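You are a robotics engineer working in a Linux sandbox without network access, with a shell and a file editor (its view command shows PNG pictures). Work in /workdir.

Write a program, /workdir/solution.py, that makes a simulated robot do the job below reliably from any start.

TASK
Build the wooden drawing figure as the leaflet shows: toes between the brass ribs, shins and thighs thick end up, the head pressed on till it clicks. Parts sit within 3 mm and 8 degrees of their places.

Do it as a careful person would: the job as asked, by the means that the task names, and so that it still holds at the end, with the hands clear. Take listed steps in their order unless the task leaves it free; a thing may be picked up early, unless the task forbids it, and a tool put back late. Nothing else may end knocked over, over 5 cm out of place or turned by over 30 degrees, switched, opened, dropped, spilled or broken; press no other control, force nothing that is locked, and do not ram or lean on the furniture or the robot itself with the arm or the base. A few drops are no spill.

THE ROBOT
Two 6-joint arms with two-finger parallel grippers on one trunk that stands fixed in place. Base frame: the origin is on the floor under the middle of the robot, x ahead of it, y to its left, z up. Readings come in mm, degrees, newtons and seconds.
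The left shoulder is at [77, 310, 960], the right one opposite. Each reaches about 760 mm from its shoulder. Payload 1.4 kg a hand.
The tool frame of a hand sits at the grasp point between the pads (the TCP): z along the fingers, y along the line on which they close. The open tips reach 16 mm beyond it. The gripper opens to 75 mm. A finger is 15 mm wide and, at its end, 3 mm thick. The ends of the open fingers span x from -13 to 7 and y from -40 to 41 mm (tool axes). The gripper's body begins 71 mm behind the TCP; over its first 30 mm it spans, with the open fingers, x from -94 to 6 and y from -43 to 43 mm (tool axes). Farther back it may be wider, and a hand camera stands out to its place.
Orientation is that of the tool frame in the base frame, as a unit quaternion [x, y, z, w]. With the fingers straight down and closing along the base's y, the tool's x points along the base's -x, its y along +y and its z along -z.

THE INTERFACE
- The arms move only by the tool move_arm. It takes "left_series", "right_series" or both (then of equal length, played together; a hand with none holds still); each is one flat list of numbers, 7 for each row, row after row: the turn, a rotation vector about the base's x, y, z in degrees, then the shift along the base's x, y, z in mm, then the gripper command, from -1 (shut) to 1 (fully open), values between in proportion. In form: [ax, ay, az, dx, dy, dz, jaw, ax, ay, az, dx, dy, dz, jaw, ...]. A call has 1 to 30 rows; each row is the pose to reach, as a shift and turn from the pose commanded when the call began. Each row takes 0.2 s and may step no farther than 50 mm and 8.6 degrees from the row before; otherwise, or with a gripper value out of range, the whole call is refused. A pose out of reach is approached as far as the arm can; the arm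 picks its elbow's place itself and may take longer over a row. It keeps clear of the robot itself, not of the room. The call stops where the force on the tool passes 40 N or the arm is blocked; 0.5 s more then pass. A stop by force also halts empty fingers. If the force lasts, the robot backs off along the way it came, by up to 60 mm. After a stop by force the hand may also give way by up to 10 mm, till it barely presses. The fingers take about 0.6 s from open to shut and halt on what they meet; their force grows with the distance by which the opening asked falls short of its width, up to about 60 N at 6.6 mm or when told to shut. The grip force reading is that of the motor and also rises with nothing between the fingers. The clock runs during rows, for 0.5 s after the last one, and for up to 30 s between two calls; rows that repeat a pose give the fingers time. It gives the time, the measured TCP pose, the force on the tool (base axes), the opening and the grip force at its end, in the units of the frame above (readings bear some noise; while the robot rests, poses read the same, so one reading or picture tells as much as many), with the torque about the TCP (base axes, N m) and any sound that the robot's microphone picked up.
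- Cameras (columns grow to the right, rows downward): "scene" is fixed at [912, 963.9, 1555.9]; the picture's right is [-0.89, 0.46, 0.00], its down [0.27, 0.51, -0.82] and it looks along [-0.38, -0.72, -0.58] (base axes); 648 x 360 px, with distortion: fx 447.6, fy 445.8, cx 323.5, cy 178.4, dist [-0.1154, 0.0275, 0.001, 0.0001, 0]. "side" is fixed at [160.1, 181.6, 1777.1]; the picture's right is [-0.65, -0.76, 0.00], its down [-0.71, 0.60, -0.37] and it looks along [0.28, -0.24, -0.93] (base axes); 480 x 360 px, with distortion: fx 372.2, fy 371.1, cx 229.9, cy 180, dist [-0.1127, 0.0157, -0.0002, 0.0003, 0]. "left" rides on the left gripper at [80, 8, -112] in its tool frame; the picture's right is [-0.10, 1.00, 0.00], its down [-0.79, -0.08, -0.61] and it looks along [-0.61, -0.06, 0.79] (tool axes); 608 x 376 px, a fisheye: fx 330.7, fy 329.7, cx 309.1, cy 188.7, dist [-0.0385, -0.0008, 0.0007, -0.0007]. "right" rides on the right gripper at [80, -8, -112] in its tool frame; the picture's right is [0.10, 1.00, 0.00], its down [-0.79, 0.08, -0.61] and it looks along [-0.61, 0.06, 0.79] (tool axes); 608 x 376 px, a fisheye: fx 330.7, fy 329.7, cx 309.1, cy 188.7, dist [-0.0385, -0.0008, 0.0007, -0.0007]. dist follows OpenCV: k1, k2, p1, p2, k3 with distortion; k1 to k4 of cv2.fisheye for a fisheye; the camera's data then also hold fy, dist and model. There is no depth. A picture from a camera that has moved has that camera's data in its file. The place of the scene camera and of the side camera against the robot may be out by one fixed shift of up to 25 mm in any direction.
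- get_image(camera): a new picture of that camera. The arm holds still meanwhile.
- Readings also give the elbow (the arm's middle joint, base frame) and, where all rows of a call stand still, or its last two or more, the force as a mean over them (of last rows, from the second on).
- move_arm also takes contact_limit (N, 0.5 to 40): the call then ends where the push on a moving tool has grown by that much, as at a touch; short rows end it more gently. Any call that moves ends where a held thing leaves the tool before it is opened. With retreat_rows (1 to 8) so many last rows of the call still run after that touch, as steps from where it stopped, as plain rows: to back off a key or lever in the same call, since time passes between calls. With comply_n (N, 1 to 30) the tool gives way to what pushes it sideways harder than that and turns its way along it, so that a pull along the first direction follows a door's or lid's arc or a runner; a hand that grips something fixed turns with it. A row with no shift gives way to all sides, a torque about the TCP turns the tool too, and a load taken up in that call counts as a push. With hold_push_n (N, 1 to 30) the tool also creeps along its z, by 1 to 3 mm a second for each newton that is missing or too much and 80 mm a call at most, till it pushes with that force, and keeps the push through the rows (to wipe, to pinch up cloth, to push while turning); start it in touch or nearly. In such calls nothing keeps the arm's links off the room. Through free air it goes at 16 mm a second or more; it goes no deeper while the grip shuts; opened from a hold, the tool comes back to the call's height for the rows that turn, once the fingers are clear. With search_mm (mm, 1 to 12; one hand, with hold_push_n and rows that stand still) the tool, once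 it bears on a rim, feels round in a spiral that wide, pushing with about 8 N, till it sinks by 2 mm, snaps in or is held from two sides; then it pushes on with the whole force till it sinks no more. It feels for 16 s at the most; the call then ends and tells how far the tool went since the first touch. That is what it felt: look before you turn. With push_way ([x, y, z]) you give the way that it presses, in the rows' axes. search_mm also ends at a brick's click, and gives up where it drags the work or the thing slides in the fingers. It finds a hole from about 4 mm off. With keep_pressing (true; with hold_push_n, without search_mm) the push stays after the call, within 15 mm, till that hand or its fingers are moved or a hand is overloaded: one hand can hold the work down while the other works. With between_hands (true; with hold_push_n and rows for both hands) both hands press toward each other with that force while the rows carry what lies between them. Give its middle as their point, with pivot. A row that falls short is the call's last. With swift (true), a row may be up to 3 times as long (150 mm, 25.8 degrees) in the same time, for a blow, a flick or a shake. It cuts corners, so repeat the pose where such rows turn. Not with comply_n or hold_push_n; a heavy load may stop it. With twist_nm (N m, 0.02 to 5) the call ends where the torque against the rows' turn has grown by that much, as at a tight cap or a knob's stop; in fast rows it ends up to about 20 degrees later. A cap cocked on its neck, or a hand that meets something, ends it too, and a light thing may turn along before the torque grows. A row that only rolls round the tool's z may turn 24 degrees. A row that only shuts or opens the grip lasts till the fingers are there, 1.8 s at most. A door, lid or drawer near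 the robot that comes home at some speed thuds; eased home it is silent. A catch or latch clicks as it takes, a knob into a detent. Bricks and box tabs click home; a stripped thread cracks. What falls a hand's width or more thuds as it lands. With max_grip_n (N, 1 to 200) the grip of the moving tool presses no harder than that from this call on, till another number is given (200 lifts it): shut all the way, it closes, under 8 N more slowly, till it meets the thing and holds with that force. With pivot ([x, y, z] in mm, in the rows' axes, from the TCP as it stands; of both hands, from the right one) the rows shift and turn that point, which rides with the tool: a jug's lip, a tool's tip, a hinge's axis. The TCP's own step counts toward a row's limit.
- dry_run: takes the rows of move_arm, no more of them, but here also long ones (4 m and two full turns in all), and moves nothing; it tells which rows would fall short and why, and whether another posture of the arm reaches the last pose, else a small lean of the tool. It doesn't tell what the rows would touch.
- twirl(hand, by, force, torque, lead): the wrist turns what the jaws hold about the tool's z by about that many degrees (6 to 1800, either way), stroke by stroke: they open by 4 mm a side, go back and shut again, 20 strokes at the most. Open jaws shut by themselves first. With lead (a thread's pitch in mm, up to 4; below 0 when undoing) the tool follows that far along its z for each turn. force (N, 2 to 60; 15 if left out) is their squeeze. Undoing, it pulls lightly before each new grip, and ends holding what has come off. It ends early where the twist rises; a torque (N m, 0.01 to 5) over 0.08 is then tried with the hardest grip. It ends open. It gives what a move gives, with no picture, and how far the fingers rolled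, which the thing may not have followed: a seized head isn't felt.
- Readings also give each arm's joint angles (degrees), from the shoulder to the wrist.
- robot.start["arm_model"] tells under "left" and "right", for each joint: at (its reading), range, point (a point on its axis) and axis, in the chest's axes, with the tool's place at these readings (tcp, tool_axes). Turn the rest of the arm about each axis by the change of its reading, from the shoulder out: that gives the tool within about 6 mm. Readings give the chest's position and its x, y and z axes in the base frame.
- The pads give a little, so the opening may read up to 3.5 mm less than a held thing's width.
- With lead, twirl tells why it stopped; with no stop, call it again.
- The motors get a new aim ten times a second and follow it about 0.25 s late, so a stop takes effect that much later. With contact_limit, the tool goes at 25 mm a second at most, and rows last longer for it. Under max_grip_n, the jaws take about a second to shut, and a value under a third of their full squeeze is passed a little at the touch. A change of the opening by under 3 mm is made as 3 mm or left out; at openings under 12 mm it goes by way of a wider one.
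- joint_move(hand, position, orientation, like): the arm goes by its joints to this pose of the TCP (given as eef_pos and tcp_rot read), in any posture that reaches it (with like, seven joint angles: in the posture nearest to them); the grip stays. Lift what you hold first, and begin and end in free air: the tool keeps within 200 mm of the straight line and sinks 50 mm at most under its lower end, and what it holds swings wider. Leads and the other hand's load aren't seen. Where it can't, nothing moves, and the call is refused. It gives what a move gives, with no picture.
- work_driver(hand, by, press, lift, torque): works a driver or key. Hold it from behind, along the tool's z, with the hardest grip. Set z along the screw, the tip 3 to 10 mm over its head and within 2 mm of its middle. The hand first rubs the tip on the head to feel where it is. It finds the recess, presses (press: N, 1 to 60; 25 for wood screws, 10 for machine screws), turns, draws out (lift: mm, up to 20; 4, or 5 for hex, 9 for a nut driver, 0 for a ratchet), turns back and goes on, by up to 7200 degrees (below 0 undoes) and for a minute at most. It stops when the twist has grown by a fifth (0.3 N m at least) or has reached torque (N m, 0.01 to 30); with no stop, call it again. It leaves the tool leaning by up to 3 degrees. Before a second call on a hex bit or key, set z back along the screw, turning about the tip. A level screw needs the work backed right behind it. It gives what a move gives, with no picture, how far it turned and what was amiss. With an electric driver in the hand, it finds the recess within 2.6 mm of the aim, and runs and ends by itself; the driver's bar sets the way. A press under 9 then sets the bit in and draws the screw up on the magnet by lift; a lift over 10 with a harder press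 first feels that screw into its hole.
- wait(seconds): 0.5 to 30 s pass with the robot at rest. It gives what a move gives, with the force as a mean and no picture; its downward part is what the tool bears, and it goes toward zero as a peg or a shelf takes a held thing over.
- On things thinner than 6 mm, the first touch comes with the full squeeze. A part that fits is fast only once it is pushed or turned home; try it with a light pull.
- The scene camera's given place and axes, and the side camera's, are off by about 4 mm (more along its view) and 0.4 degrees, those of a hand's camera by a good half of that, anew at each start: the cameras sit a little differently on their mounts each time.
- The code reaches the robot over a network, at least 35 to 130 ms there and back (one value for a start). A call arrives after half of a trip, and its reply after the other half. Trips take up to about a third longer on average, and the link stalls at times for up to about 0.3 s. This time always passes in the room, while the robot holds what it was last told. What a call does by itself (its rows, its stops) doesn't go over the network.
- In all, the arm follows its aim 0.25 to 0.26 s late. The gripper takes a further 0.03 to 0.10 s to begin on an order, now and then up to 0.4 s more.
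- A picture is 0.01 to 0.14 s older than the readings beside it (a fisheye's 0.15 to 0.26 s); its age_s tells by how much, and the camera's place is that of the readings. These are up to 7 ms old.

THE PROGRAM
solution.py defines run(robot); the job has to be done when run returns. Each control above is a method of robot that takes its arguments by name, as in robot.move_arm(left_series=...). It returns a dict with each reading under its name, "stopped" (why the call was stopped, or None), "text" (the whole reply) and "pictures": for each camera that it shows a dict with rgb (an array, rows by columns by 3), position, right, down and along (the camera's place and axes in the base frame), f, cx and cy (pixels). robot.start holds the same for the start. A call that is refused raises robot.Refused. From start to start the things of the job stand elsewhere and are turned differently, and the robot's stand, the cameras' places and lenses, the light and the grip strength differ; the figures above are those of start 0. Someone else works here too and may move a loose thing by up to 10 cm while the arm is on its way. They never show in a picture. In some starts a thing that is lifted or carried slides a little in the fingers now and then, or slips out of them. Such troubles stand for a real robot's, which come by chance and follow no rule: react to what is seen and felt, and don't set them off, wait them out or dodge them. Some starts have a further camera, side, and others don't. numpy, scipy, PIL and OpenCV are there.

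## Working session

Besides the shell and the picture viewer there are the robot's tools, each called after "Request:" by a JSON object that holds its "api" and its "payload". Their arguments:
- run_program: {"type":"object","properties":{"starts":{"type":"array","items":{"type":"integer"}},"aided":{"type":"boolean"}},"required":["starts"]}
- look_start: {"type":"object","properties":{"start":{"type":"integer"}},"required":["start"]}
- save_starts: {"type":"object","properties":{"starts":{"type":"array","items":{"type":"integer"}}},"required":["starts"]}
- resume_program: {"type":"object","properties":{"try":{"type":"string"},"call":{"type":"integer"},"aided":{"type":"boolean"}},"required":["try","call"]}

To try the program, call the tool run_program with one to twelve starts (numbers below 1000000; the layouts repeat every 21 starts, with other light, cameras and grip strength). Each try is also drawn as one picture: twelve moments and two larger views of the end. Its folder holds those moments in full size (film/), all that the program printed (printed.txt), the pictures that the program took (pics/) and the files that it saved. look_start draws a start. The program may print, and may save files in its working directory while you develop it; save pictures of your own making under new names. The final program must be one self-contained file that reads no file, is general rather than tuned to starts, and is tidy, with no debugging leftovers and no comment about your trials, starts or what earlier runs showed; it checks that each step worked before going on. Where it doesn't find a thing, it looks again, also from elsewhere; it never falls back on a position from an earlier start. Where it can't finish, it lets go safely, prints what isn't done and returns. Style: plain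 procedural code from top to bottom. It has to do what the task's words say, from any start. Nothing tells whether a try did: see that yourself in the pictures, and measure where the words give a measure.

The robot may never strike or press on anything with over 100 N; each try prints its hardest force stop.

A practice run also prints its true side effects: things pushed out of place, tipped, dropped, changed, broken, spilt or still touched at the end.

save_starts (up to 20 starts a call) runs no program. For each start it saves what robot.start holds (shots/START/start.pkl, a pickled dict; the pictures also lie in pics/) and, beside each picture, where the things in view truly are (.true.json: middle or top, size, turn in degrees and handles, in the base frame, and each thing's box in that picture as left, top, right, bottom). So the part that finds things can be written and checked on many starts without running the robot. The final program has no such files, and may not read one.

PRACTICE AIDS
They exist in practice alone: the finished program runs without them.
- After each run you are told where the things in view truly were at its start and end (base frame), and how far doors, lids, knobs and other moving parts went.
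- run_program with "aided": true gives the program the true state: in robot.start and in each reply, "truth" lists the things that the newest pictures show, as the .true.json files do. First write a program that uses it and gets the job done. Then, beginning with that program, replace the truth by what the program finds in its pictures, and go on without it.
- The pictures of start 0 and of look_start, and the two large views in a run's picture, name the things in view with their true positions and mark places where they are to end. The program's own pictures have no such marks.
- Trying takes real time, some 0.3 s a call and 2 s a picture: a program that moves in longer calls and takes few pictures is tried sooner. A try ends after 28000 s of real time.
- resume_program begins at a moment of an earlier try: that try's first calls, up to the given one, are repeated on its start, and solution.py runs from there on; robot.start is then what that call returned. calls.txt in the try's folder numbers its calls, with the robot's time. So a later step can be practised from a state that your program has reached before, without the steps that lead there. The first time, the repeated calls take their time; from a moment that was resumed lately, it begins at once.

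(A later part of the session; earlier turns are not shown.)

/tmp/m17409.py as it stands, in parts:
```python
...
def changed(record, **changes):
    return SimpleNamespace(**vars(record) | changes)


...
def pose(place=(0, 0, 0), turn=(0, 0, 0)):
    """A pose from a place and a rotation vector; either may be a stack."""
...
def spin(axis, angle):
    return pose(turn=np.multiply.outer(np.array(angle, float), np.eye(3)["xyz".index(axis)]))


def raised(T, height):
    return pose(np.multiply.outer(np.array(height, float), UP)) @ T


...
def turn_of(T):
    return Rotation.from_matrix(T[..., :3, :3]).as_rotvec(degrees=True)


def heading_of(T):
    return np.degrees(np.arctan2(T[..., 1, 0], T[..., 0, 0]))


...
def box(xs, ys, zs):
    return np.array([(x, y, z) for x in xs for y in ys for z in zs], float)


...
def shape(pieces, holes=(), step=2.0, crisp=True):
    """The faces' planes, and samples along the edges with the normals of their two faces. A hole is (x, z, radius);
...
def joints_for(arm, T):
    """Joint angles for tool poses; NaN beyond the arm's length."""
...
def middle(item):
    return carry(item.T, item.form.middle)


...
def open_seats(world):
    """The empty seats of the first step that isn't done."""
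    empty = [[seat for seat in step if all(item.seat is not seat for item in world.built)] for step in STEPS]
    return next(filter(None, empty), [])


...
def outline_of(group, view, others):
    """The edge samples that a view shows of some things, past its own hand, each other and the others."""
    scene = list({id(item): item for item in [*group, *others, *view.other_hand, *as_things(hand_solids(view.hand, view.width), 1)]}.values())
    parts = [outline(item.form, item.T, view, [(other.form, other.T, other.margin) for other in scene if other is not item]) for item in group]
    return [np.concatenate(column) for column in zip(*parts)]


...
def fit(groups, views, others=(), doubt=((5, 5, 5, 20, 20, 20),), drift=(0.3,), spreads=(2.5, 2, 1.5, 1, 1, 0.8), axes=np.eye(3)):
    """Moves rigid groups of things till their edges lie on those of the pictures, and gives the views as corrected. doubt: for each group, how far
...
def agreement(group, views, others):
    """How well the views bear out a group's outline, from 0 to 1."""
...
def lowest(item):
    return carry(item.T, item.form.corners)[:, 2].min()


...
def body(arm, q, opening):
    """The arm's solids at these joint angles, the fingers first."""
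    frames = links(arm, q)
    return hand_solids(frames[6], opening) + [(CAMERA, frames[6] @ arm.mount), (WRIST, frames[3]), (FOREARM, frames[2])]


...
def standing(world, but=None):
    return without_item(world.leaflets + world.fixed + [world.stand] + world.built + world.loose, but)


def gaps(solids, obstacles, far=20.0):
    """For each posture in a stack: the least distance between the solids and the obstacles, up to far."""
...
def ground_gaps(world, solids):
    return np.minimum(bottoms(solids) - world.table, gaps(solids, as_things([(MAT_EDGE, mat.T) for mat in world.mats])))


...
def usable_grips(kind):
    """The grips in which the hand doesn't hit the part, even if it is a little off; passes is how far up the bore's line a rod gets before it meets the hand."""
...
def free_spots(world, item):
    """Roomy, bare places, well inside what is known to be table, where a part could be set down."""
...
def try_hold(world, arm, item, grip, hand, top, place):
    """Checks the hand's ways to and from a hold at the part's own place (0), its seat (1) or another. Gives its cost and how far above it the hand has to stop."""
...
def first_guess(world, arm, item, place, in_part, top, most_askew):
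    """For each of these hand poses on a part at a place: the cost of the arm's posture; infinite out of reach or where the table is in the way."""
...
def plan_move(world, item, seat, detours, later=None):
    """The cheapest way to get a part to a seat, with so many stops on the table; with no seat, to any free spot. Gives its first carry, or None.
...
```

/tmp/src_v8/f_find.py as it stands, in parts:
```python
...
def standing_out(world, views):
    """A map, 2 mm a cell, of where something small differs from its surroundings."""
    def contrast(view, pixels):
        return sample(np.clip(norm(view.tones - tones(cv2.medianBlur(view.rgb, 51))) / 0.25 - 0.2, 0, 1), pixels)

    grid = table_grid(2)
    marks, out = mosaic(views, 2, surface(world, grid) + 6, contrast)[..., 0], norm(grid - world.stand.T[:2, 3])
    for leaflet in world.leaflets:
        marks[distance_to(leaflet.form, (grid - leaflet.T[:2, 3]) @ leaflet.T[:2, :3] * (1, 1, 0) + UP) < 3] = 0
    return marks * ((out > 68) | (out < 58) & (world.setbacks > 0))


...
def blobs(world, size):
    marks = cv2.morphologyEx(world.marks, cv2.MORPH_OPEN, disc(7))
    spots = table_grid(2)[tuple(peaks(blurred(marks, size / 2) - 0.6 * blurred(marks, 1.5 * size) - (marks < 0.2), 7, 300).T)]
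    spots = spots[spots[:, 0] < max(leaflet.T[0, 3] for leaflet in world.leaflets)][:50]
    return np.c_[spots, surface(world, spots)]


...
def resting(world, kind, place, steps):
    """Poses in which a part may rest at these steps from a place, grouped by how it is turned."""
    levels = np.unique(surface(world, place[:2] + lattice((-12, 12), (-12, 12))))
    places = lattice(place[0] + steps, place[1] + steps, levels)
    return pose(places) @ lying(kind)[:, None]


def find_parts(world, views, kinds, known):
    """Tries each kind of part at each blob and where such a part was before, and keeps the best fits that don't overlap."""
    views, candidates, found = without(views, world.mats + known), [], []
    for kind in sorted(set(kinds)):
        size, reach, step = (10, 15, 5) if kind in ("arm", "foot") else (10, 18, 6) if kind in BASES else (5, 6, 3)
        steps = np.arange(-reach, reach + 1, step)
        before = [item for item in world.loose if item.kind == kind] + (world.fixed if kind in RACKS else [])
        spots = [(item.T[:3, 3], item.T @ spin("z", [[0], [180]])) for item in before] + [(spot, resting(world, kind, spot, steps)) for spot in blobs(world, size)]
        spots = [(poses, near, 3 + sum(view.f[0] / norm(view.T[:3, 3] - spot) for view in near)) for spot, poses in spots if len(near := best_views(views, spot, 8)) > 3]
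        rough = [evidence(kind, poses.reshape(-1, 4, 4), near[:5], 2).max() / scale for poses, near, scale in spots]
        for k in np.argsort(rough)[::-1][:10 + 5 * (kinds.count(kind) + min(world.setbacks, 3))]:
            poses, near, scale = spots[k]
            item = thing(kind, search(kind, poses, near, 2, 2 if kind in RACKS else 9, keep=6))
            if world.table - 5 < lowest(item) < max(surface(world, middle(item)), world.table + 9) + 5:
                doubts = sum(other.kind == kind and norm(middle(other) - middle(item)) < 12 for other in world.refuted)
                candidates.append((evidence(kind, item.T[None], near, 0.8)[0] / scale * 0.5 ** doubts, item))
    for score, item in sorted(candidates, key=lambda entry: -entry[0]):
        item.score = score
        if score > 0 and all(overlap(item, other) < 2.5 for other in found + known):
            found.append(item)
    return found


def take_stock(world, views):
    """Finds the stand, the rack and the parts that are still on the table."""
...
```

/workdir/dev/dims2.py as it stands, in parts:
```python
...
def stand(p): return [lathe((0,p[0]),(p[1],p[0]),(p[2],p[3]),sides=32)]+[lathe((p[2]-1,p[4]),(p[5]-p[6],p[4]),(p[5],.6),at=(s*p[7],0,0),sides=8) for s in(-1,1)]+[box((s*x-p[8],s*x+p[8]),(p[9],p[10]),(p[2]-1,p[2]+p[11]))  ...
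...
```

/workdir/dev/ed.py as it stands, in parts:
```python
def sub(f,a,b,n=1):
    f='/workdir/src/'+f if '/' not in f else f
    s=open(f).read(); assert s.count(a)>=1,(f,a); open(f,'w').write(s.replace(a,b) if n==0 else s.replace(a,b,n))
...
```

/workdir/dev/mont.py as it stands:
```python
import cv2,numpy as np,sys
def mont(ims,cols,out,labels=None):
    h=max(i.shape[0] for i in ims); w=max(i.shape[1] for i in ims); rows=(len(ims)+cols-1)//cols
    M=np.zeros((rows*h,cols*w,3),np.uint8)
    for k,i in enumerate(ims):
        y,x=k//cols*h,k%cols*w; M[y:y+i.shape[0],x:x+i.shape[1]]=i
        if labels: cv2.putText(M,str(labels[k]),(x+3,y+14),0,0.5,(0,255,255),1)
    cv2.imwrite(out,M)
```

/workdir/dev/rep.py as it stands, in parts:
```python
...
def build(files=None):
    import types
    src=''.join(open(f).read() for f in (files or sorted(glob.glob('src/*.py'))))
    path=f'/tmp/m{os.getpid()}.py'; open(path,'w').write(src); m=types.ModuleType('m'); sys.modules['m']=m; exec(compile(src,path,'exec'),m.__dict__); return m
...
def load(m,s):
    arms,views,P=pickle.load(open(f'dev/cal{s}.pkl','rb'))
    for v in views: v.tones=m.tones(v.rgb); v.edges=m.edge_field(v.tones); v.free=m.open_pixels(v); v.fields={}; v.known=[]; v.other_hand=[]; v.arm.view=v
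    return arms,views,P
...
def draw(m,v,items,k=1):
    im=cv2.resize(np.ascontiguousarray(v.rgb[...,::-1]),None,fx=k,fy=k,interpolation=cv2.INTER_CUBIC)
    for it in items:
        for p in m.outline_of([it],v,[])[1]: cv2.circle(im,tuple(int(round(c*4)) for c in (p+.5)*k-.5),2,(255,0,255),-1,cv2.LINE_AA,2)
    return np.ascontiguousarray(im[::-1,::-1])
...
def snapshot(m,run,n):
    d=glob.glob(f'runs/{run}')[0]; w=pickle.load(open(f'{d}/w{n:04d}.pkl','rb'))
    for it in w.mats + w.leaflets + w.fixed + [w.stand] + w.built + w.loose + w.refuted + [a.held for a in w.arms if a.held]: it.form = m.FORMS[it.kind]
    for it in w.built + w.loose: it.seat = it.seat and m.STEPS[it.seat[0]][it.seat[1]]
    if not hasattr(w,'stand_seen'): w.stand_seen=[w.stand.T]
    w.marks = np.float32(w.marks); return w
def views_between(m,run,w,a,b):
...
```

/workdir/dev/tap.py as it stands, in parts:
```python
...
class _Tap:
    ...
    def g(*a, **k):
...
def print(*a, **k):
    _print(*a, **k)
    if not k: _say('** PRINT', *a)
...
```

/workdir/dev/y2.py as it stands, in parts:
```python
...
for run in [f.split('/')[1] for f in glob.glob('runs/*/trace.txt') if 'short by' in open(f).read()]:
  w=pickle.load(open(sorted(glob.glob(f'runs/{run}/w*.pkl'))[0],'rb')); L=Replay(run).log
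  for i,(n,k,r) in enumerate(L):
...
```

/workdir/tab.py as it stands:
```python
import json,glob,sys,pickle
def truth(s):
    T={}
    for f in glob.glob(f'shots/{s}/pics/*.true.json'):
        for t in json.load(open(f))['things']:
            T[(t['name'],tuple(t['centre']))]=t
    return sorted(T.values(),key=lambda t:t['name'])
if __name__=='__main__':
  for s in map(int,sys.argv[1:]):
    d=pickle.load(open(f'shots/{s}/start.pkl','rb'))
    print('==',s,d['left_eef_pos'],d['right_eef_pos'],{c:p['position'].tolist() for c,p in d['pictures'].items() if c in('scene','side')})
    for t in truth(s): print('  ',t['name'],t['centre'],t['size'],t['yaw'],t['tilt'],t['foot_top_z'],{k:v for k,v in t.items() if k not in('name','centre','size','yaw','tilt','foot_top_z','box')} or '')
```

View /tmp/v.png

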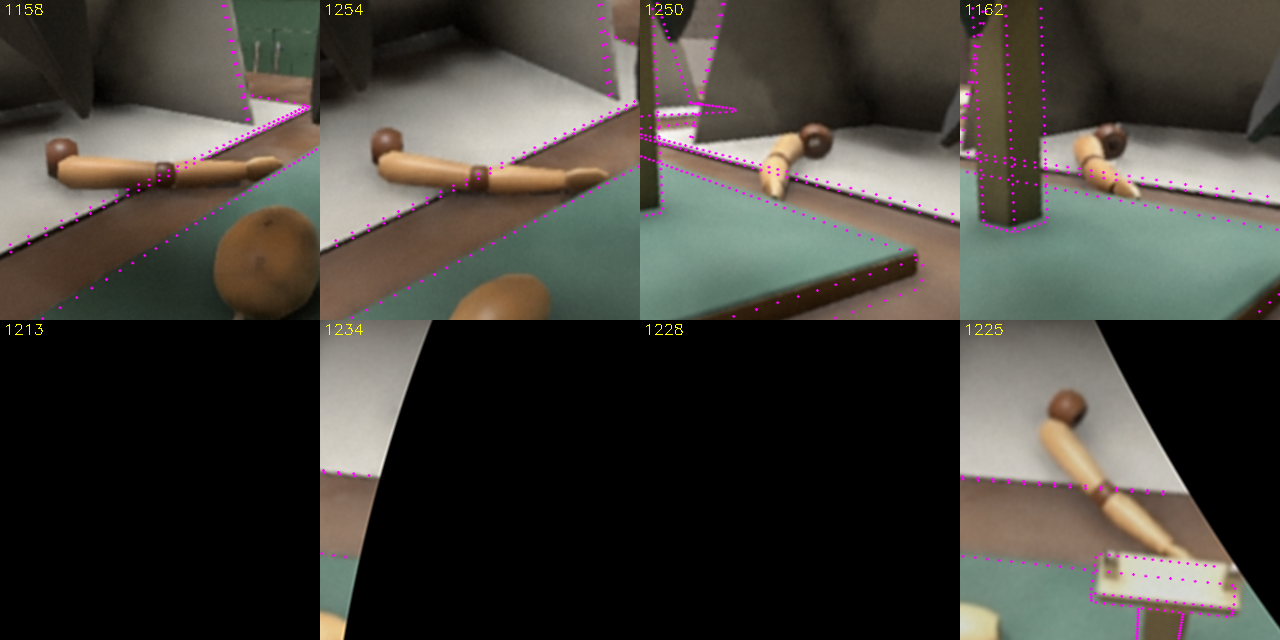

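```bash
cd /workdir && cat src/e_fit.py
```

```text
# ---------------------------------------------------------------- finding poses in pictures

def as_things(solids, margin=0.3):
    return [SimpleNamespace(form=form, T=T, margin=margin) for form, T in solids]


def outline_of(group, view, others):
    """The edge samples that a view shows of some things, past its own hand, each other and the others."""
    scene = list({id(item): item for item in [*group, *others, *view.other_hand, *as_things(hand_solids(view.hand, view.width), 1)]}.values())
    parts = [outline(item.form, item.T, view, [(other.form, other.T, other.margin) for other in scene if other is not item]) for item in group]
    return [np.concatenate(column) for column in zip(*parts)]


def edge_rates(group, view, others):
    """The group's outline in a view, how its shifts and turns move that outline, and the weight of each sample."""
    points, pixels, normals, lengths = outline_of(group, view, others)
    rates = pixel_rates(view, points, normals)
    return points, pixels, normals, np.c_[rates, np.radians(np.cross(points - middle(group[0]), rates))], lengths / (1.5 + (rates ** 2).sum(1))


def best_move(group, views, others, moves, doubt):
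    """The one of many small moves (shifts, or turns about its upright) with which a group fits the views best. A move of the doubt's size counts half."""
    steps, scores = np.vstack([pose(np.eye(3)), [turned_about(group[0].T[:3, 3], UP)]])[:moves.shape[1]], 0
    for view in views:
        points, pixels, normals, _, weights = edge_rates(group, view, others)
        moved = pixels + np.tensordot(moves, project(view, carry(steps, points)) - pixels, 1)
        scores += edge_match(blurred(view.edges, 1), moved, normals) @ weights
    return moves[(scores / (1 + (norm(moves) / doubt) ** 2)).argmax()]


def aligned(view, group, others, reach):
    """A copy of the view, shifted across its line of sight by up to reach mm so that the group fits it best."""
    shifts = lattice(*[np.arange(-reach, reach + 0.1, 0.5)] * 2) @ np.linalg.svd([middle(group[0]) - view.T[:3, 3]])[2][1:]
    back = pose(-best_move(group, [view], others, shifts, 12))
    return changed(view, T=back @ view.T, hand=back @ view.hand)


def move_to_fit(group, views, others, moves, doubt):
    move = np.r_[best_move(group, views, others, moves, doubt), 0]
    for item, T in zip(group, turned_about(group[0].T[:3, 3], move[3] * UP, move[:3]) @ [item.T for item in group]):
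        item.T = T


def fit(groups, views, others=(), doubt=((5, 5, 5, 20, 20, 20),), drift=(0.3,), spreads=(2.5, 2, 1.5, 1, 1, 0.8), axes=np.eye(3)):
    """Moves rigid groups of things till their edges lie on those of the pictures, and gives the views as corrected. doubt: for each group, how far
    it may be off (mm along and degrees about the base's axes, or the given axes for the first one); drift: how far each view's place may be off."""
    prior = np.diag(np.r_[np.broadcast_to(doubt, (len(groups), 6)), np.outer(np.broadcast_to(drift, len(views)), (1, 1, 1, 0.12, 0.12, 0.12))].ravel() ** -2.0)
    prior[:6, :6] = np.kron(np.eye(2), axes) @ prior[:6, :6] @ np.kron(np.eye(2), axes.T)
    x, views, others = np.zeros(len(prior)), [changed(view) for view in views], sum(groups, list(others))
    for spread in spreads:
        normal, pull = prior.copy(), -prior @ x
        for k, group in enumerate(groups):
            for v, view in enumerate(views, len(groups)):
                points, pixels, normals, rates, weights = edge_rates(group, view, others)
                if len(points) > 4:
                    offsets, trust = nearest_edges(view, pixels, normals, spread)
                    rates = np.c_[rates, -rates[:, :3], -np.radians(np.cross(points - view.T[:3, 3], rates[:, :3]))]
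                    own = np.r_[6 * k:6 * k + 6, 6 * v:6 * v + 6]
                    normal[np.ix_(own, own)] += rates.T * (weights * trust) @ rates
                    pull[own] += rates.T * (weights * trust) @ offsets
        change = np.linalg.solve(normal, pull)
        x += change
        for group, step in zip(groups, change.reshape(-1, 6)):
            move = turned_about(middle(group[0]), step[3:], step[:3])
            for item in group:
                item.T = move @ item.T
        for view, step in zip(views, change.reshape(-1, 6)[len(groups):]):
            view.T, view.hand = turned_about(view.T[:3, 3], step[3:], step[:3]) @ np.array([view.T, view.hand])
    return views


def agreement(group, views, others):
    """How well the views bear out a group's outline, from 0 to 1."""
    matched, length = 0, 10
    for view in views:
        _, pixels, normals, lengths = outline_of(group, view, others)
        matched += np.max([edge_match(view.edges, pixels + k * normals, normals) for k in (-1, 0, 1)], 0) @ lengths
        length += lengths.sum()
    return matched / length


LOOKS = (spin("z", 137.508 * np.arange(200)) @ spin("y", np.degrees(np.arccos(np.linspace(-0.995, 0.995, 200)))))[:, :3, 2]


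@cache
def silhouettes(kind):
    """For each direction of view: evenly spread samples of the outline, as points, directions and the length that each stands for."""
    form, rows = FORMS[kind], []
    count = int(np.clip(form.radius, 20, 64))
    for look in LOOKS:
        chosen = edges_seen(form, form.middle + 400 * look)
        way = np.cumsum(norm(np.cross(form.along[chosen], look)))
        chosen = chosen[np.searchsorted(way, (np.arange(count) + 0.5) / count * way[-1])]
        rows.append(np.c_[form.points[chosen], unit(form.along[chosen]) * way[-1] / count])
    return np.float32(rows)


def clues(view, blur):
    """For each pixel, in thousandths: its edge, blurred, whether it counts, and its brightness."""
    if blur not in view.fields:
        counts = view.free.copy()
        for item in view.other_hand:
            for piece in item.form.pieces:
                cv2.fillConvexPoly(counts, cv2.convexHull(np.int32(project(view, carry(item.T, piece)))), 0)
        for item in view.known:
            _, pixels, normals, lengths = outline(item.form, item.T, view)
            half = normals[:, ::-1] * (1, -1) * lengths[:, None] / 2
            cv2.polylines(counts, np.int32(np.stack([pixels - half, pixels + half], 1) + 0.5), False, 0, 2)
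        edges = blurred(view.edges * counts[..., None], blur) * (1 + 0.64 * blur ** 2) ** 0.5
        view.fields[blur] = np.int16(1000 * np.dstack([edges, counts, view.tones[..., 0]]))
    return view.fields[blur]


def evidence(kind, poses, views, blur):
    """For each pose: the length of outline, in pixels, that the views confirm, less a price for each pixel that they should. Dark bores add to it."""
    total, form, undo = 0, FORMS[kind], inv(poses)
    for view in views:
        eyes, local = carry(undo, view.T[:3, 3]), np.float32(inv(view.T) @ poses)
        rows = silhouettes(kind)[((eyes - form.middle) @ LOOKS.T).argmax(1)]
        points = rows[..., :3] @ np.swapaxes(local[:, :3, :3], 1, 2) + local[:, None, :3, 3]
        pixels = through_lens(view, points)
        dx, dy = np.moveaxis(through_lens(view, points + rows[..., 3:] @ np.swapaxes(local[:, :3, :3], 1, 2)) - pixels, -1, 0)
        a, b, counts, _ = np.moveaxis(sample(clues(view, blur), pixels) * np.float32(0.001), -1, 0)
        length = np.hypot(dx, dy) + 1e-6
        total = total + ((a * (dy * dy - dx * dx) - 2 * b * dx * dy) / length - 0.2 * counts * length).sum(1)
        for x, z, radius in form.holes:
            facing = np.maximum(unit(eyes - (x, 0, z))[:, 2] * (1 if z else -1) - 0.2, 0)
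            around = sample(clues(view, blur), through_lens(view, carry(local, lathe((z, 0), (z, radius + 2.2), at=(x, 0, 0), sides=5)[4:]))) / 1000
            darker = np.clip((around[:, 1:, 3].mean(1) - around[:, 1:, 3].std(1) - around[:, 0, 3]) / 0.15, -1, 1)
            total += 4 * radius * view.f[0] / norm(eyes) * facing * darker * around[..., 2].min(1)
    return total


def without(views, items):
    """Copies of the views in which the outlines of these things don't count."""
    return [changed(view, known=items, fields={}) for view in views]


def search(kind, poses, views, shift, turn, keep=4):
    """A random search with shrinking steps (mm, degrees) for the best pose. The poses to begin with come in groups; the best of a few groups are tried."""
    def moved(steps):
        return turned_about(carry(poses, FORMS[kind].middle), steps[..., 3:], steps[..., :3]) @ poses

    dice, poses = np.random.default_rng(0), poses.reshape(len(poses), -1, 4, 4)
    scores = evidence(kind, poses.reshape(-1, 4, 4), views, 2).reshape(len(poses), -1)
    poses = poses[np.arange(len(poses)), scores.argmax(1)][np.argsort(-scores.max(1))[:keep]]
    for size, blur in ((1, 2), (0.8, 2), (0.6, 1.3), (0.5, 1.3), (0.4, 1.3), (0.3, 0.8), (0.2, 0.8), (0.15, 0.8)):
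        steps = size * dice.normal(size=(48, len(poses), 6)) * np.r_[np.broadcast_to(shift, 3), np.broadcast_to(turn, 3)]
        scores = evidence(kind, moved(steps).reshape(-1, 4, 4), views, blur).reshape(48, -1)
        poses = moved(np.take_along_axis(steps, np.argsort(-scores, 0)[:5, :, None], 0).mean(0))
    return poses[evidence(kind, poses, views, 0.8).argmax()]
```

```bash
cd /workdir && cat src/g_plan.py
```

```text
# ---------------------------------------------------------------- keeping clear of things

FOREARM = shape([box((-95, -25), (-38, 38), (-35, 275)), box((-40, 38), (-42, 42), (-40, 40))], step=10)
WRIST = shape([box((-75, 35), (-38, 38), (-32, 106))], step=10)
TRUNK = SimpleNamespace(form=shape([box((-60, 170), (-418, 418), (600, 933))], step=25), T=np.eye(4))
MAT_EDGE = shape([box((-127, 127), (-112, 112), (-20, 9))], step=6)


def body(arm, q, opening):
    """The arm's solids at these joint angles, the fingers first."""
    frames = links(arm, q)
    return hand_solids(frames[6], opening) + [(CAMERA, frames[6] @ arm.mount), (WRIST, frames[3]), (FOREARM, frames[2])]


def other_arm(world, arm):
    return world.arms[arm is world.arms[0]]


def arm_things(arm):
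    return as_things(body(arm, joints_now(arm), arm.width) + ([(arm.held.form, hand_pose(arm) @ arm.held.in_hand)] if arm.held else []))


def standing(world, but=None):
    return without_item(world.leaflets + world.fixed + [world.stand] + world.built + world.loose, but)


def gaps(solids, obstacles, far=20.0):
    """For each posture in a stack: the least distance between the solids and the obstacles, up to far."""
    least = np.full(len(solids[0][1]), far)
    middles, radii = np.array([middle(other) for other in obstacles]), np.array([other.form.radius for other in obstacles])
    for form, T in solids:
        near = distance_to(form, carry(inv(T), middles)) - radii < least[:, None]
        for k in np.flatnonzero(near.any(0)):
            rows = np.flatnonzero(near[:, k])
            relative = inv(obstacles[k].T) @ T[rows]
            for a, b, M in ((form, obstacles[k].form, relative), (obstacles[k].form, form, inv(relative))):
                points = carry(M, a.cloud)
                close = np.nonzero(np.maximum(b.bounds[0] - points, points - b.bounds[1]).max(-1) < least[rows, None])
                np.minimum.at(least, rows[close[0]], distance_to(b, points[close]))
    return least


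def bottoms(solids):
    return np.min([(T[..., 2, :3] @ form.corners.T).min(-1) + T[..., 2, 3] for form, T in solids], 0)


def ground_gaps(world, solids):
    return np.minimum(bottoms(solids) - world.table, gaps(solids, as_things([(MAT_EDGE, mat.T) for mat in world.mats])))


def room(world, arm, q, opening, obstacles):
    """The arm's clearance in each posture. Its fingertips may go nearer to the table than the rest."""
    solids = body(arm, q, opening)
    return np.min([gaps(solids, obstacles + [TRUNK]), ground_gaps(world, solids[:2]) + 2.5, ground_gaps(world, solids[2:]) - 1.5], 0)


def travel_room(world, arm, q):
    other = arm_things(other_arm(world, arm))
    least = np.minimum(room(world, arm, q, arm.width, standing(world)), gaps(body(arm, q, arm.width), other, 45.0) - 25)
    if arm.held:
        load = [(arm.held.form, tool(arm, q) @ arm.held.in_hand)]
        least = np.min([least, gaps(load, standing(world) + other + [TRUNK]), ground_gaps(world, load)], 0)
    return least


def route(world, arm, goal):
    """The shortest way through a few joint postures that keeps clear of everything, or None."""
    ends = np.array([joints_now(arm), goal])
    hands, end_room = tool(arm, ends), travel_room(world, arm, ends)
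    backed = [raised(hands, up) @ pose((0, 0, -back)) for up, back in ((30, 0), (70, 0), (130, 0), (0, 40), (30, 70), (80, 60), (0, 110))]
    spread = np.vstack([joints_for(arm, np.vstack(backed)), for_side(arm, SURVEY), [for_side(arm, HOME)],
                        np.linspace(*ends, 50) + world.dice.normal((0, -15, 0, 0, 0, 0), (15, 12, 15, 20, 15, 25), (50, 6))])
    nodes = np.vstack([ends, spread[freedom(arm, spread) > 2]])
    costs, checked = norm((nodes[:, None] - nodes) * (8, 7, 6, 4, 3, 2)) + 30, set()
    for attempt in range(150):
        lengths, before = sparse.csgraph.dijkstra(costs, indices=1, return_predecessors=True)
        if not np.isfinite(lengths[0]):
            break
        way = [0]
        while way[-1] != 1:
            way.append(before[way[-1]])
        leg = next((leg for leg in zip(way, way[1:]) if leg not in checked), None)
        if leg is None:
            return nodes[way[1:]]
        steps = in_steps(arm, nodes[list(leg)], 10)
        from_ends = norm(tool(arm, steps)[:, None, :3, 3] - hands[:, :3, 3])
        checked.add(leg)
        if (travel_room(world, arm, steps) < np.minimum((end_room - 2 + 0.1 * np.maximum(from_ends - 15, 0)).min(1), 15)).any():
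            costs[leg], costs[leg[::-1]] = np.inf, np.inf
            costs[list(leg)] += 60
            if attempt == 0:
                costs[2 + np.flatnonzero(travel_room(world, arm, nodes[2:]) < 8)] = np.inf
    return None


# ---------------------------------------------------------------- choosing grips

def grips_at(place, headings, width, cost=0.0, lean=(0, 0, 0)):
    """Hand poses in a part's frame that close on a place: from all round the line of closing, deep in the jaws or at their tips."""
    return [SimpleNamespace(T=pose(place, lean) @ spin("z", heading) @ spin("y", 180 - pitch) @ pose(np.negative(at)), at=at, width=width, cost=cost + shallow)
            for heading in headings for pitch in np.arange(-180, 180, 6) for at, shallow in (((-1.5, 0, 5), 0), ((0, 0, 10), 0.3), ((1.2, 0, 12.5), 1))]


def end_to_end(length):
    return grips_at((0, 0, length / 2), [0], length, 4, (90, 0, 0))


GRIPS = {"foot": grips_at((0, -4, 7.5), (90, 270), 18) + grips_at((0, -18, 6), (90, 270), 17, 5) + grips_at((0, -13.6, 5), (0, 180), 45, 8),
         "shin": grips_at((0, 0, 30.6), [0], 17.4) + end_to_end(41),
         "ball": grips_at((0, 0, 6.4), [0], 18) + grips_at((0, 0, 6.4), [0], 18, 3, (25, 0, 0)) + end_to_end(12.8),
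         "thigh": grips_at((0, 0, 39), [0], 26.4) + end_to_end(54),
         "pelvis": grips_at((0, 0, 12), [0], 29.4) + grips_at((0, 0, 55), (0, 90), 4.8, 0.5),
         "waist": grips_at((0, 0, 8), [0], 26) + grips_at((0, 0, 8), [0], 26, 3, (25, 0, 0)) + end_to_end(16),
         "chest": grips_at((0, 0, 31), [0], 32.4) + grips_at((0, 0, 56.5), (30, 60, 90, 120, 150), 12.2, 3) + end_to_end(58),
         "arm": grips_at((0, 0, 7.3), (0, 180), 21.6) + grips_at((0, 0, 7.3), (-25, 25, 155, 205), 21.6, 5) + grips_at((15.5, 0, 0), (0, 180), 16.8, 1.5)
         + grips_at((23.1, 0, -35), np.arange(0, 360, 15), 12.9, 2, (0, -11.8, 0)),
         "head": grips_at((0, 0, 20), [0], 26.8) + end_to_end(36)}
ALL_ROUND = spin("z", np.arange(0, 360, 15))
SAME = {"foot": spin("z", [0]), "arm": spin("z", [0]), "pelvis": spin("z", [0, 180]), "chest": spin("z", [0, 180]),
        "shin": ALL_ROUND, "thigh": ALL_ROUND, "head": ALL_ROUND,
        **{kind: np.vstack([ALL_ROUND, turned_about(FORMS[kind].middle, OVER) @ ALL_ROUND]) for kind in ("ball", "waist")}}


def nearest_fit(item, T):
    """Of the poses that are as good as T for a part, the one that it has to turn least for."""
    turns = turn_of(T @ SAME[item.kind] @ inv(item.T))
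    k = norm(turns).argmin()
    return turned_about(T[:3, 3], -turns[k] * UP * (item.kind in ROUND)) @ T @ SAME[item.kind][k]


@cache
def usable_grips(kind):
    """The grips in which the hand doesn't hit the part, even if it is a little off; passes is how far up the bore's line a rod gets before it meets the hand."""
    usable, rods, errors = [], np.arange(-20, 161, 4), pose([(0, 0, 0), (0, 0, 0), (2.5, 0, 0), (-2.5, 0, 0), (0, 0, 2.5)])
    for grip in GRIPS[kind]:
        solids = hand_solids(grip.T @ errors, grip.width + np.array([SLACK, 0, 0, 0, 0]))
        if (gaps(solids, [thing(kind, np.eye(4))], 3.0) > (2.5, -0.8, -0.8, -0.8, -0.8)).all():
            met = np.min([distance_to(form, carry(inv(T[1]), rods[:-1, None] * UP)) for form, T in solids], 0) < 4
            usable.append(changed(grip, passes=rods[np.r_[met, True].argmax()]))
    return usable


def way_off(kind, grip, hand):
    """The direction in which the open hand gets clear of a part: upward if it can, else backward."""
    solids = hand_solids(raised(hand, np.arange(0, RISE + 1, 4)), grip.width + SLACK)
    return UP if gaps(solids, [thing(kind, hand @ inv(grip.T))], 3.0).min() > 2.4 else -hand[:3, 2]


def free_spots(world, item):
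    """Roomy, bare places, well inside what is known to be table, where a part could be set down."""
    known = np.vstack([carry(mat.T, mat.form.corners)[:, :2] for mat in world.mats] + [place[None, :2] for place in world.vacated])
    fence, grid = ConvexHull(known).equations, table_grid(2)[::6, ::6][cv2.dilate(world.marks, disc(17))[::6, ::6] < 0.25 + 0.2 * world.setbacks]
    grid = grid[(grid @ fence[:, :2].T + fence[:, 2]).max(1) < -5]
    levels = surface(world, grid[:, None] + lattice((-1, 0, 1), (-1, 0, 1)) * (12 + min(item.form.radius, 35)))
    grid = np.c_[grid, levels[:, 4]][np.ptp(levels, axis=1) == 0]
    space = np.min([distance_to(other.form, carry(inv(other.T), grid + 8 * UP)) for other in standing(world, item)], 0)
    grid, scores, spots = grid[space > 40], (np.minimum(space, 110) - 0.1 * np.abs(grid[:, 1]) - 0.1 * grid[:, 0])[space > 40], []
    while len(spots) < 8 and len(grid):
        spots.append(grid[scores.argmax()])
        grid, scores = grid[norm(grid - spots[-1]) > 80], scores[norm(grid - spots[-1]) > 80]
    return spots


def rest_poses(world, item, on_its_side):
    """Poses in which a part could be set down: upright, as it lay before, and on its side if that is asked for or it can't stand."""
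    spots, turns = pose(np.reshape(free_spots(world, item), (-1, 1, 3))), lying(item.kind)
    upright, others = turns[turns[:, 2, 2] > 0.99][:20 // min(len(SAME[item.kind]), 2)], turns[np.abs(turns[:, 2, 2]) < 0.2]
    if item.kind == "arm":
        others = np.vstack([others[::4] @ spin("z", roll) for roll in ((0, -50, 50) if on_its_side else [0])])
    else:
        others = others[::2] if on_its_side else others[:0]
    lay = thing(item.kind, item.T if item.lay is None else item.lay)
    if lay.T[2, 2] < 0.99 and lowest(lay) < world.table + 14:
        others = np.vstack([others, spin("z", np.arange(0, 360, 36)) @ lay.T])
    return [*(spots @ upright).reshape(-1, 4, 4), *(spots[:3] @ on_floor(item.form, others)).reshape(-1, 4, 4)]


def least_room(world):
    return 2.4 - 0.5 * min(world.setbacks, 3)


def may_hold(world, arm, item, hands, openings):
    """The arm's clearance with the hand in each of these poses; none out of reach."""
    q, space = joints_for(arm, hands), np.zeros(len(hands))
    usable = freedom(arm, q) > 2
    space[usable] = room(world, arm, q[usable], np.broadcast_to(openings, len(q))[usable], standing(world, item))
    return space * (space > least_room(world))


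def try_hold(world, arm, item, grip, hand, top, place):
    """Checks the hand's ways to and from a hold at the part's own place (0), its seat (1) or another. Gives its cost and how far above it the hand has to stop."""
    heights, way = np.linspace(top, 0, int(top / 4) + 2), way_off(item.kind, grip, hand)
    space = np.minimum.accumulate(may_hold(world, arm, item, raised(hand, heights), grip.width + SLACK * (way is UP)))
    if way is not UP:
        space = np.minimum(space, may_hold(world, arm, item, pose(np.linspace(0, RISE, 11)[:, None] * way) @ hand, grip.width + SLACK).min())
    if place == 0 and on_pin(item):
        space = np.minimum(space, may_hold(world, arm, item, raised(straightened(item, hand), heights), grip.width).min())
    may_stop = (space > 0) & ((heights == 0) | (place == 1 and way is UP) & (heights <= top - HOVER - 30))
    costs = np.where(may_stop, 6 / np.clip(space, 0.5, 6) - 1 + 0.03 * heights + (way is not UP), np.inf)
    return costs.min(), heights[costs.argmin()]


def first_guess(world, arm, item, place, in_part, top, most_askew):
    """For each of these hand poses on a part at a place: the cost of the arm's posture; infinite out of reach or where the table is in the way."""
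    upward, costs = place[2] @ in_part, np.full(in_part.shape[:2], np.inf)
    sane = (upward[..., 2] < 0.3) & (np.abs(upward[..., 1]) < most_askew)
    hands, floor = place @ in_part[sane], min(surface(world, place[:3, 3]), lowest(thing(item.kind, place))) + least_room(world)
    solids = hand_solids(hands, 30) + [(CAMERA, hands @ arm.mount)]
    clear = (bottoms(solids[:2]) + 2.5 > floor) & (bottoms(solids[2:]) - 1.5 > world.table + least_room(world))
    sane[sane], hands = clear, hands[clear]
    free = np.min([freedom(arm, joints_for(arm, raised(hands, height))) for height in (top, max(top - RISE, 0))], 0)
    costs[sane] = np.where(free > 2, 8 / np.maximum(free, 2) + 2 * np.abs(hands[:, 2, 1]), np.inf)
    return costs


def cheapest_chain(costs, grip_cost, detours, goals):
    """The holds (arm, place, grip, turn) of the cheapest carries from place 0 to one of the goals, and their cost."""
    holds = costs.min(-1) + grip_cost / 2
    onward, legs = np.where(goals, 0, np.inf), []
    for _ in range(detours + 1):
        ahead = holds + onward[:, None]
        total = (holds + ahead.min(1)[:, None]).transpose(1, 0, 2).reshape(len(onward), -1)
        legs.insert(0, (total.argmin(1), ahead.argmin(1)))
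        onward = np.r_[np.inf, np.inf, total.min(1)[2:]]
    here, chain = 0, []
    for choice, target in legs:
        a, g = divmod(choice[here], len(grip_cost))
        chain += [(a, place, g, costs[a, place, g].argmin()) for place in (here, target[a, g])]
        here = target[a, g]
    return chain, total[0].min()


def plan_move(world, item, seat, detours, later=None):
    """The cheapest way to get a part to a seat, with so many stops on the table; with no seat, to any free spot. Gives its first carry, or None.
    later: the world in which the part is to go on from its first stop."""
    holder, later = next((arm for arm in world.arms if arm.held is item), None), later or world
    grips = ([changed(item.grip, T=inv(item.in_hand))] if holder else []) + usable_grips(item.kind)
    grip_cost, passes, widths = np.array([(grip.cost + world.setbacks * world.dice.random(), grip.passes, grip.width) for grip in grips]).T
    places = np.array([item.T, seat_pose(later, seat) if seat else item.T] + (rest_poses(later, item, detours != 1) if detours or not seat else []))
    tops, number = np.r_[item.rise, seat.lift + HOVER if seat else RISE, np.full(len(places) - 2, RISE)], np.arange(len(places))
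    in_part = SAME[item.kind] @ np.array([grip.T for grip in grips])[:, None]
    costs = np.float32([[first_guess(world, arm, item, place, in_part, top, 0.7 if n < 2 else 0.5) for n, place, top in zip(number, places, tops)] for arm in world.arms])
    early_stop = np.where(passes > 0, 0.02 * np.maximum(tops[1] - HOVER - passes, 0), np.inf)
    costs[:, 1] += early_stop[:, None]
    costs[:, 2:] += 4 * (places[2:, 2, 2] < 0.99)[:, None, None]
    stops, screened = np.full_like(costs, np.nan), np.zeros(costs.shape, bool)
    if holder:
        costs[:, 0], hold = np.inf, (int(holder is world.arms[1]), 0, 0, 0)
        costs[hold], stops[hold] = 0, 0
    for tried in range(600):
        chain, cost = cheapest_chain(np.where(np.isnan(stops), costs + 0.01 * tried, costs), grip_cost, detours, number == 1 if seat else number > 1)
        if not np.isfinite(cost):
            break
        hold = next((hold for hold in chain if np.isnan(stops[hold])), None)
        if hold is None:
            start, end = [places[place] @ in_part[g, t] for _, place, g, t in chain[:2]]
            return SimpleNamespace(arm=world.arms[chain[0][0]], item=item, seat=None if detours else seat, grip=grips[chain[0][2]], cost=cost,
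                                   start=start, end=end, stop=stops[chain[1]])
        a, place, g, t = hold
        scene, arm = later if place else world, world.arms[a]
        extra, stops[hold] = try_hold(scene, arm, item, grips[g], places[place] @ in_part[g, t], tops[place], place)
        costs[hold] += max(extra - (early_stop[g] if place == 1 else 0), 0)
        if extra == np.inf:
            rivals = np.where(screened[a, place], np.inf, costs[a, place] + grip_cost[:, None])
            g, t = np.nonzero(rivals < np.sort(rivals, None)[100])
            highest_stop = max(tops[1] - HOVER - 30, 0) * (place == 1)
            blocked = may_hold(scene, arm, item, raised(places[place], highest_stop) @ in_part[g, t], widths[g] + SLACK) == 0
            screened[a, place, g, t], costs[a, place, g[blocked], t[blocked]] = True, np.inf
    return None


# for each kind: the spots to push at, the best first; along which of its axes; and how far past the goal
NUDGES = {"foot": ([(0, -26, 5.2), (0, -35, 3.5)], 0, 2.3), "chest": ([(40, 0, 23)], 1, 0.6), "arm": ([(0, 0, 3)], 1, 0.3)}
TIPS = np.array([spin("z", heading) @ spin("y", pitch) @ spin("z", roll) @ pose((0, 0, -13))
                 for heading, pitch, roll in lattice(np.arange(0, 360, 15), np.arange(93, 256, 9), (-20, 0, 20))])
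TIPS = raised(TIPS, -bottoms(hand_solids(TIPS, 1)[:2]))


def nudges_at(world, arm, item, same, spot):
    """Ways in which an arm's nearly shut fingertips can push at a spot of a seated part till that sits straight, the easiest postures first."""
    (_, axis, past), goal, shifts = NUDGES[item.kind], thing(item.kind, settled(world, item.seat, True) @ same), np.arange(45, 0, -0.5)
    out = goal.T[:3, axis] * np.sign((carry(item.T @ same, spot) - carry(goal.T, spot)) @ goal.T[:3, axis])
    costs = first_guess(world, arm, item, goal.T, pose(spot) @ TIPS[:, None], RISE, 1)[:, 0]
    for k in np.argsort(costs)[:np.isfinite(costs).sum()]:
        hands = pose(np.outer(shifts, out)) @ goal.T @ pose(spot) @ TIPS[k]
        touch, start = [(gaps(hand_solids(hands, 1), [part], 5.0) < gap).argmax() for part, gap in ((goal, 0), (item, 3.5))]
        end, grip = pose(-past * (1 + 0.4 * item.nudges) * out) @ hands[touch], SimpleNamespace(T=inv(item.T) @ hands[start], width=1 - SLACK)
        at_tips = distance_to(goal.form, carry(inv(goal.T) @ hands[touch], (0, 0, 12))) < 7.5
        if 0 < start < touch and at_tips and may_hold(world, arm, item, end[None], 1)[0]:
            if (cost := costs[k] + try_hold(world, arm, item, grip, hands[start], RISE, 2)[0]) < np.inf:
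                yield SimpleNamespace(arm=arm, item=item, grip=grip, start=hands[start], end=end, cost=cost)


def plan_nudge(world, item):
    for spot in NUDGES[item.kind][0]:
        if plans := [plan for arm, same in product(world.arms, SAME[item.kind]) for plan in islice(nudges_at(world, arm, item, same, spot), 15)]:
            return min(plans, key=lambda plan: plan.cost)
    return None


def foreseen(world, step):
    """The world with the figure built up to a step."""
    later = changed(world, built=list(world.built))
    while (seat := open_seats(later)[0]) is not step[0]:
        later.built.append(thing(seat.kind, seat_pose(later, seat)))
        later.built[-1].seat = seat
    return later
```

```bash
cd /workdir && python3 - <<'E'
import sys; sys.path.insert(0,'dev')
from ed import *
sub('src/f_find.py','''    for leaflet in world.leaflets:
        marks[distance_to''','''    for leaflet in [leaflet for leaflet in world.leaflets if leaflet.T[0, 0] > 0 or not world.setbacks]:
        marks[distance_to''')
sub('src/f_find.py','''        steps = np.arange(-reach, reach + 1, step)
        before''','''        steps, lengthwise = np.arange(-reach, reach + 1, step), raised(np.eye(4), (-30, 0, 30) if kind == "arm" else [0])[:, None, None]
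        before''')
sub('src/f_find.py','''for item in before] + [(spot, resting(world, kind, spot, steps)) for spot in blobs(world, size)]
''','''for item in before]
        spots += [(spot, np.vstack(resting(world, kind, spot, steps) @ lengthwise)) for spot in blobs(world, size)]
''')
E
cat > dev/fa.py <<'E'
import sys; sys.path[:0]=['dev']
from rep import *
m=build()
for n,a,b in ((1070,982,1071),(1154,1072,1155),(1247,1164,1248)):
    w=snapshot(m,'040_start17',n); w.refuted=[]
    V=views_between(m,'040_start17',w,a,b)
    t=time.time(); m.take_stock(w,V)
    print(n,len(V),round(time.time()-t),[(i.kind,m.middle(i),m.heading_of(i.T),round(i.score,1)) for i in w.loose],flush=True)
pickle.dump([i.T for i in w.loose if i.kind=='arm'],open('/tmp/armT.pkl','wb'))
for d in range(3):
    it=[i for i in w.loose if i.kind=='arm'][0]
    t=time.time(); p=m.plan_move(w,it,m.open_seats(w)[0],d); print(d,p and (p.arm.name,p.cost,p.grip.width),time.time()-t)
E
python3 dev/fa.py
```

```text
1070 27 70 [('arm', array([ 654.03, -220.37,  734.29]), np.float64(144.3162620193646), np.float64(14.8)), ('head', array([ 554.22, -170.75,  748.54]), np.float64(-170.5329488123011), np.float64(21.6))]
1154 26 69 [('arm', array([ 655.49, -221.85,  734.5 ]), np.float64(144.35664521123428), np.float64(12.8)), ('head', array([ 555.28, -171.06,  748.04]), np.float64(9.304115986689238), np.float64(22.8))]
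1247 26 76 [('arm', array([ 654.91, -222.16,  734.23]), np.float64(145.87264075878525), np.float64(15.5)), ('head', array([ 554.8 , -170.49,  748.67]), np.float64(-171.74303200701414), np.float64(21.3))]
0 None 6.752535581588745
1 None 0.18266892433166504
2 None 0.5135164260864258
```

```bash
cd /workdir && cat > dev/fb.py <<'E'
import sys; sys.path[:0]=['dev']
from rep import *
m=build()
w=snapshot(m,'040_start17',1247); w.refuted=[]; w.setbacks=1
it=[i for i in w.loose if i.kind=='arm'][0]; it.T=pickle.load(open('/tmp/armT.pkl','rb'))[0]
print(it.T, m.lowest(it), w.table, len(m.free_spots(w,it)))
G=m.usable_grips('arm'); P=np.array([g.T for g in G])[:,None]
for arm in w.arms:
    c=m.first_guess(w,arm,it,it.T,P,40,0.7)[:,0]; ok=np.flatnonzero(np.isfinite(c)); print(arm.name,len(G),len(ok))
    if len(ok):
        H=it.T@P[ok,0]; q=m.joints_for(arm,H); W=np.array([G[k].width+12 for k in ok])
        sol=m.body(arm,q,W)
        rows=np.array([m.gaps(sol,[o]) for o in m.standing(w,it)]+[m.ground_gaps(w,sol[:2])+2.5,m.ground_gaps(w,sol[2:])-1.5]); names=[o.kind for o in m.standing(w,it)]+['tips','ground']
        best=np.argsort(-rows.min(0))[:12]
        for b in best: print(G[ok[b]].width,G[ok[b]].at,rows[:,b].min().round(1),names[rows[:,b].argmin()],H[b,:3,2], m.try_hold(w,arm,it,G[ok[b]],H[b],40,0))
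E
python3 dev/fb.py
```

```text
[[  -0.83   -0.03    0.56  681.29]
 [   0.56   -0.05    0.83 -211.27]
 [   0.      1.      0.06  735.57]
 [   0.      0.      0.      1.  ]] 723.173572351652 723.3704611883143 8
left 2426 0
right 2426 16
12.9 (0, 0, 10) -0.7 leaflet [ 0.39  0.39 -0.84] (np.float64(inf), np.float64(40.0))
12.9 (1.2, 0, 12.5) -0.7 leaflet [ 0.5  0.5 -0.7] (np.float64(inf), np.float64(40.0))
12.9 (1.2, 0, 12.5) -0.9 leaflet [ 0.45  0.45 -0.77] (np.float64(inf), np.float64(40.0))
12.9 (0, 0, 10) -1.1 leaflet [ 0.45  0.45 -0.77] (np.float64(inf), np.float64(40.0))
12.9 (1.2, 0, 12.5) -1.1 leaflet [ 0.39  0.39 -0.84] (np.float64(inf), np.float64(40.0))
12.9 (1.2, 0, 12.5) -1.2 leaflet [ 0.37  0.64 -0.68] (np.float64(inf), np.float64(40.0))
12.9 (1.2, 0, 12.5) -1.4 leaflet [ 0.43  0.67 -0.6 ] (np.float64(inf), np.float64(40.0))
12.9 (0, 0, 10) -1.5 leaflet [ 0.5  0.5 -0.7] (np.float64(inf), np.float64(40.0))
12.9 (1.2, 0, 12.5) -3.5 holder [ 0.59  0.3  -0.75] (np.float64(inf), np.float64(40.0))
12.9 (1.2, 0, 12.5) -4.4 holder [ 0.48  0.16 -0.86] (np.float64(inf), np.float64(40.0))
12.9 (1.2, 0, 12.5) -5.1 holder [ 0.54  0.23 -0.81] (np.float64(inf), np.float64(40.0))
12.9 (1.2, 0, 12.5) -5.1 holder [ 0.42  0.08 -0.9 ] (np.float64(inf), np.float64(40.0))
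```

```bash
cd /workdir && python3 - <<'E'
import sys; sys.path[:0]=['dev']
from rep import *
m=build()
for d in sorted(glob.glob('runs/03[78]*')+glob.glob('runs/040*')):
    f=sorted(glob.glob(d+'/w*.pkl'))[0]; w=pickle.load(open(f,'rb'))
    print(d[5:],round(w.table,1),[ (l.T[:2,3].round().tolist(),round(l.T[2,3]-w.table,1),round(m.heading_of(l.T)),m.turn_of(m.spin('z',-m.heading_of(l.T))@l.T).round(1).tolist()[:2]) for l in w.leaflets], round(w.stand.T[2,3]-w.table,1))
E
```

```text
037_start0 718.7 [([734.0, -316.0], np.float64(6.6), -180, [0.0, 1.7]), ([736.0, 160.0], np.float64(8.0), -2, [0.0, 0.5])] 1.0
037_start10 719.9 [([743.0, -318.0], np.float64(7.2), 180, [-0.0, 1.8]), ([745.0, 226.0], np.float64(6.9), 0, [-0.0, 1.0])] 0.7
037_start5 726.5 [([723.0, 226.0], np.float64(6.5), -2, [-0.2, 1.1]), ([740.0, -306.0], np.float64(7.2), -179, [-0.1, 1.7])] 1.0
037_start7 720.3 [([762.0, 183.0], np.float64(7.2), -2, [-0.1, 0.6]), ([780.0, -268.0], np.float64(6.1), -180, [0.1, 2.1])] 1.5
037_start9 720.7 [([691.0, 149.0], np.float64(8.1), 1, [-0.2, 0.8]), ([693.0, -324.0], np.float64(7.9), 180, [-0.1, 1.9])] 1.2
038_start11 721.2 [([689.0, -278.0], np.float64(7.2), 180, [0.0, 2.1]), ([698.0, 184.0], np.float64(8.1), -3, [-0.2, 0.5])] 0.8
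038_start14 720.1 [([734.0, 281.0], np.float64(6.5), 0, [-0.2, 1.1]), ([736.0, -230.0], np.float64(7.0), 180, [-0.1, 1.7])] 0.7
038_start18 718.6 [([783.0, -60.0], np.float64(4.6), -180, [0.2, 1.4]), ([758.0, 457.0], np.float64(6.0), -1, [0.1, 1.4])] -2.8
038_start19 720.9 [([793.0, 358.0], np.float64(7.2), -3, [-0.1, 0.9]), ([784.0, -172.0], np.float64(7.6), 180, [0.1, 1.8])] 1.0
038_start20 720.8 [([724.0, 232.0], np.float64(6.3), -1, [-0.1, 0.7]), ([729.0, -230.0], np.float64(6.3), 180, [0.0, 1.7])] 0.7
040_start1 721.6 [([676.0, -228.0], np.float64(7.6), 180, [0.1, 1.6]), ([671.0, 323.0], np.float64(7.1), -3, [-0.2, 1.3])] 1.1
040_start11 716.4 [([703.0, 182.0], np.float64(8.2), -4, [-0.2, 0.5]), ([687.0, -280.0], np.float64(7.6), 179, [0.1, 2.1])] 0.9
040_start16 719.6 [([691.0, -267.0], np.float64(7.6), -180, [0.2, 1.9]), ([691.0, 254.0], np.float64(7.4), -2, [-0.2, 1.1])] 0.8
040_start17 723.4 [([736.0, -228.0], np.float64(7.4), 180, [-0.0, 1.9]), ([720.0, 291.0], np.float64(6.6), -1, [-0.1, 1.0])] 0.8
040_start19 722.1 [([793.0, 356.0], np.float64(7.1), -3, [-0.1, 0.9]), ([783.0, -173.0], np.float64(7.4), 180, [0.1, 1.8])] 1.2
```

```bash
cd /workdir && cat > dev/lf.py <<'E'
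import sys; sys.path[:0]=['dev']
from rep import *
m=build()
def form(tx,tz,x0=-92,x1=92,hw=210):
    return m.shape([m.box((x0, x1), (-hw, hw), (0, 3)), np.vstack([m.box((x0, x0+3), (-hw, hw), [0]), m.box((tx-1.5,tx+1.5), (-hw, hw), [tz])])]
                     + [np.vstack([m.box((x0+3, 81), (y - 1.5, y + 1.5), [2]), m.box([x0+1.5+(tx-x0-1.5)*0.755], (y - 1.5, y + 1.5), [tz*0.752])]) for y in (-125, 125)], step=8)
D=[]
for run in ('040_start17','040_start11','037_start5'):
    n=int(os.path.basename(sorted(glob.glob(f'runs/{run}/w*.pkl'))[0])[1:5]); w=snapshot(m,run,n)
    D.append((w,views_between(m,run,w,1,n)))
for tx,tz in ((48.5,262),(54,268),(54,272),(58,268),(50,268)):
    F=form(tx,tz); out=[]
    for w,V in D:
        for l in w.leaflets:
            it=m.changed(l,form=F,T=m.pose((*l.T[:2,3],w.table))@m.spin('z',m.heading_of(l.T)))
            VV=m.fit([[it]],V,doubt=(10,10,0.1,0.02,0.02,2),drift=1,spreads=(5,3,2,1.5,1)); a=m.agreement([it],VV,[])
            VV=m.fit([[it]],V,doubt=(10,10,10,1.5,1.5,5),drift=1,spreads=(3,2,1.5,1)); 
            out.append('%.2f/%.2f z%.1f p%.1f'%(a,m.agreement([it],VV,[]),it.T[2,3]-w.table,m.turn_of(m.spin('z',-m.heading_of(it.T))@it.T)[1]))
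    print(tx,tz,out,flush=True)
w,V=D[0]; F=form(54,268)
its=[m.changed(l,form=F,T=m.pose((*l.T[:2,3],w.table))@m.spin('z',m.heading_of(l.T))) for l in w.leaflets]
m.fit([[i] for i in its],V,doubt=(10,10,0.1,0.02,0.02,2),drift=1,spreads=(5,3,2,1.5,1))
V=sorted(V,key=lambda v:-len(m.outline_of(its,v,[])[0]))[:4]
mont([draw(m,v,its,1) for v in V],2,'/tmp/v.png',[str(v.call) for v in V])
E
python3 dev/lf.py
```

```text
48.5 262 ['0.61/0.62 z6.0 p1.5', '0.63/0.64 z3.7 p1.5', '0.62/0.59 z3.3 p1.4', '0.56/0.56 z5.3 p1.3', '0.63/0.63 z3.5 p1.5', '0.61/0.61 z5.2 p1.2']
54 268 ['0.60/0.60 z3.7 p1.1', '0.65/0.67 z1.9 p1.5', '0.63/0.63 z2.4 p1.3', '0.57/0.56 z3.0 p0.7', '0.64/0.66 z1.8 p1.6', '0.59/0.59 z3.4 p0.7']
54 272 ['0.60/0.60 z2.2 p1.3', '0.64/0.66 z-1.0 p2.0', '0.63/0.63 z-0.3 p1.8', '0.56/0.55 z1.2 p0.8', '0.64/0.66 z-1.0 p1.9', '0.59/0.59 z2.7 p0.9']
58 268 ['0.60/0.59 z2.7 p0.7', '0.65/0.67 z1.7 p1.0', '0.63/0.63 z2.4 p0.8', '0.56/0.56 z2.3 p0.2', '0.66/0.66 z1.8 p1.0', '0.59/0.58 z2.5 p0.2']
50 268 ['0.60/0.61 z4.5 p1.6', '0.64/0.67 z2.1 p1.9', '0.63/0.63 z2.4 p1.9', '0.57/0.57 z3.5 p1.2', '0.63/0.66 z1.8 p2.1', '0.59/0.59 z3.7 p1.2']
```

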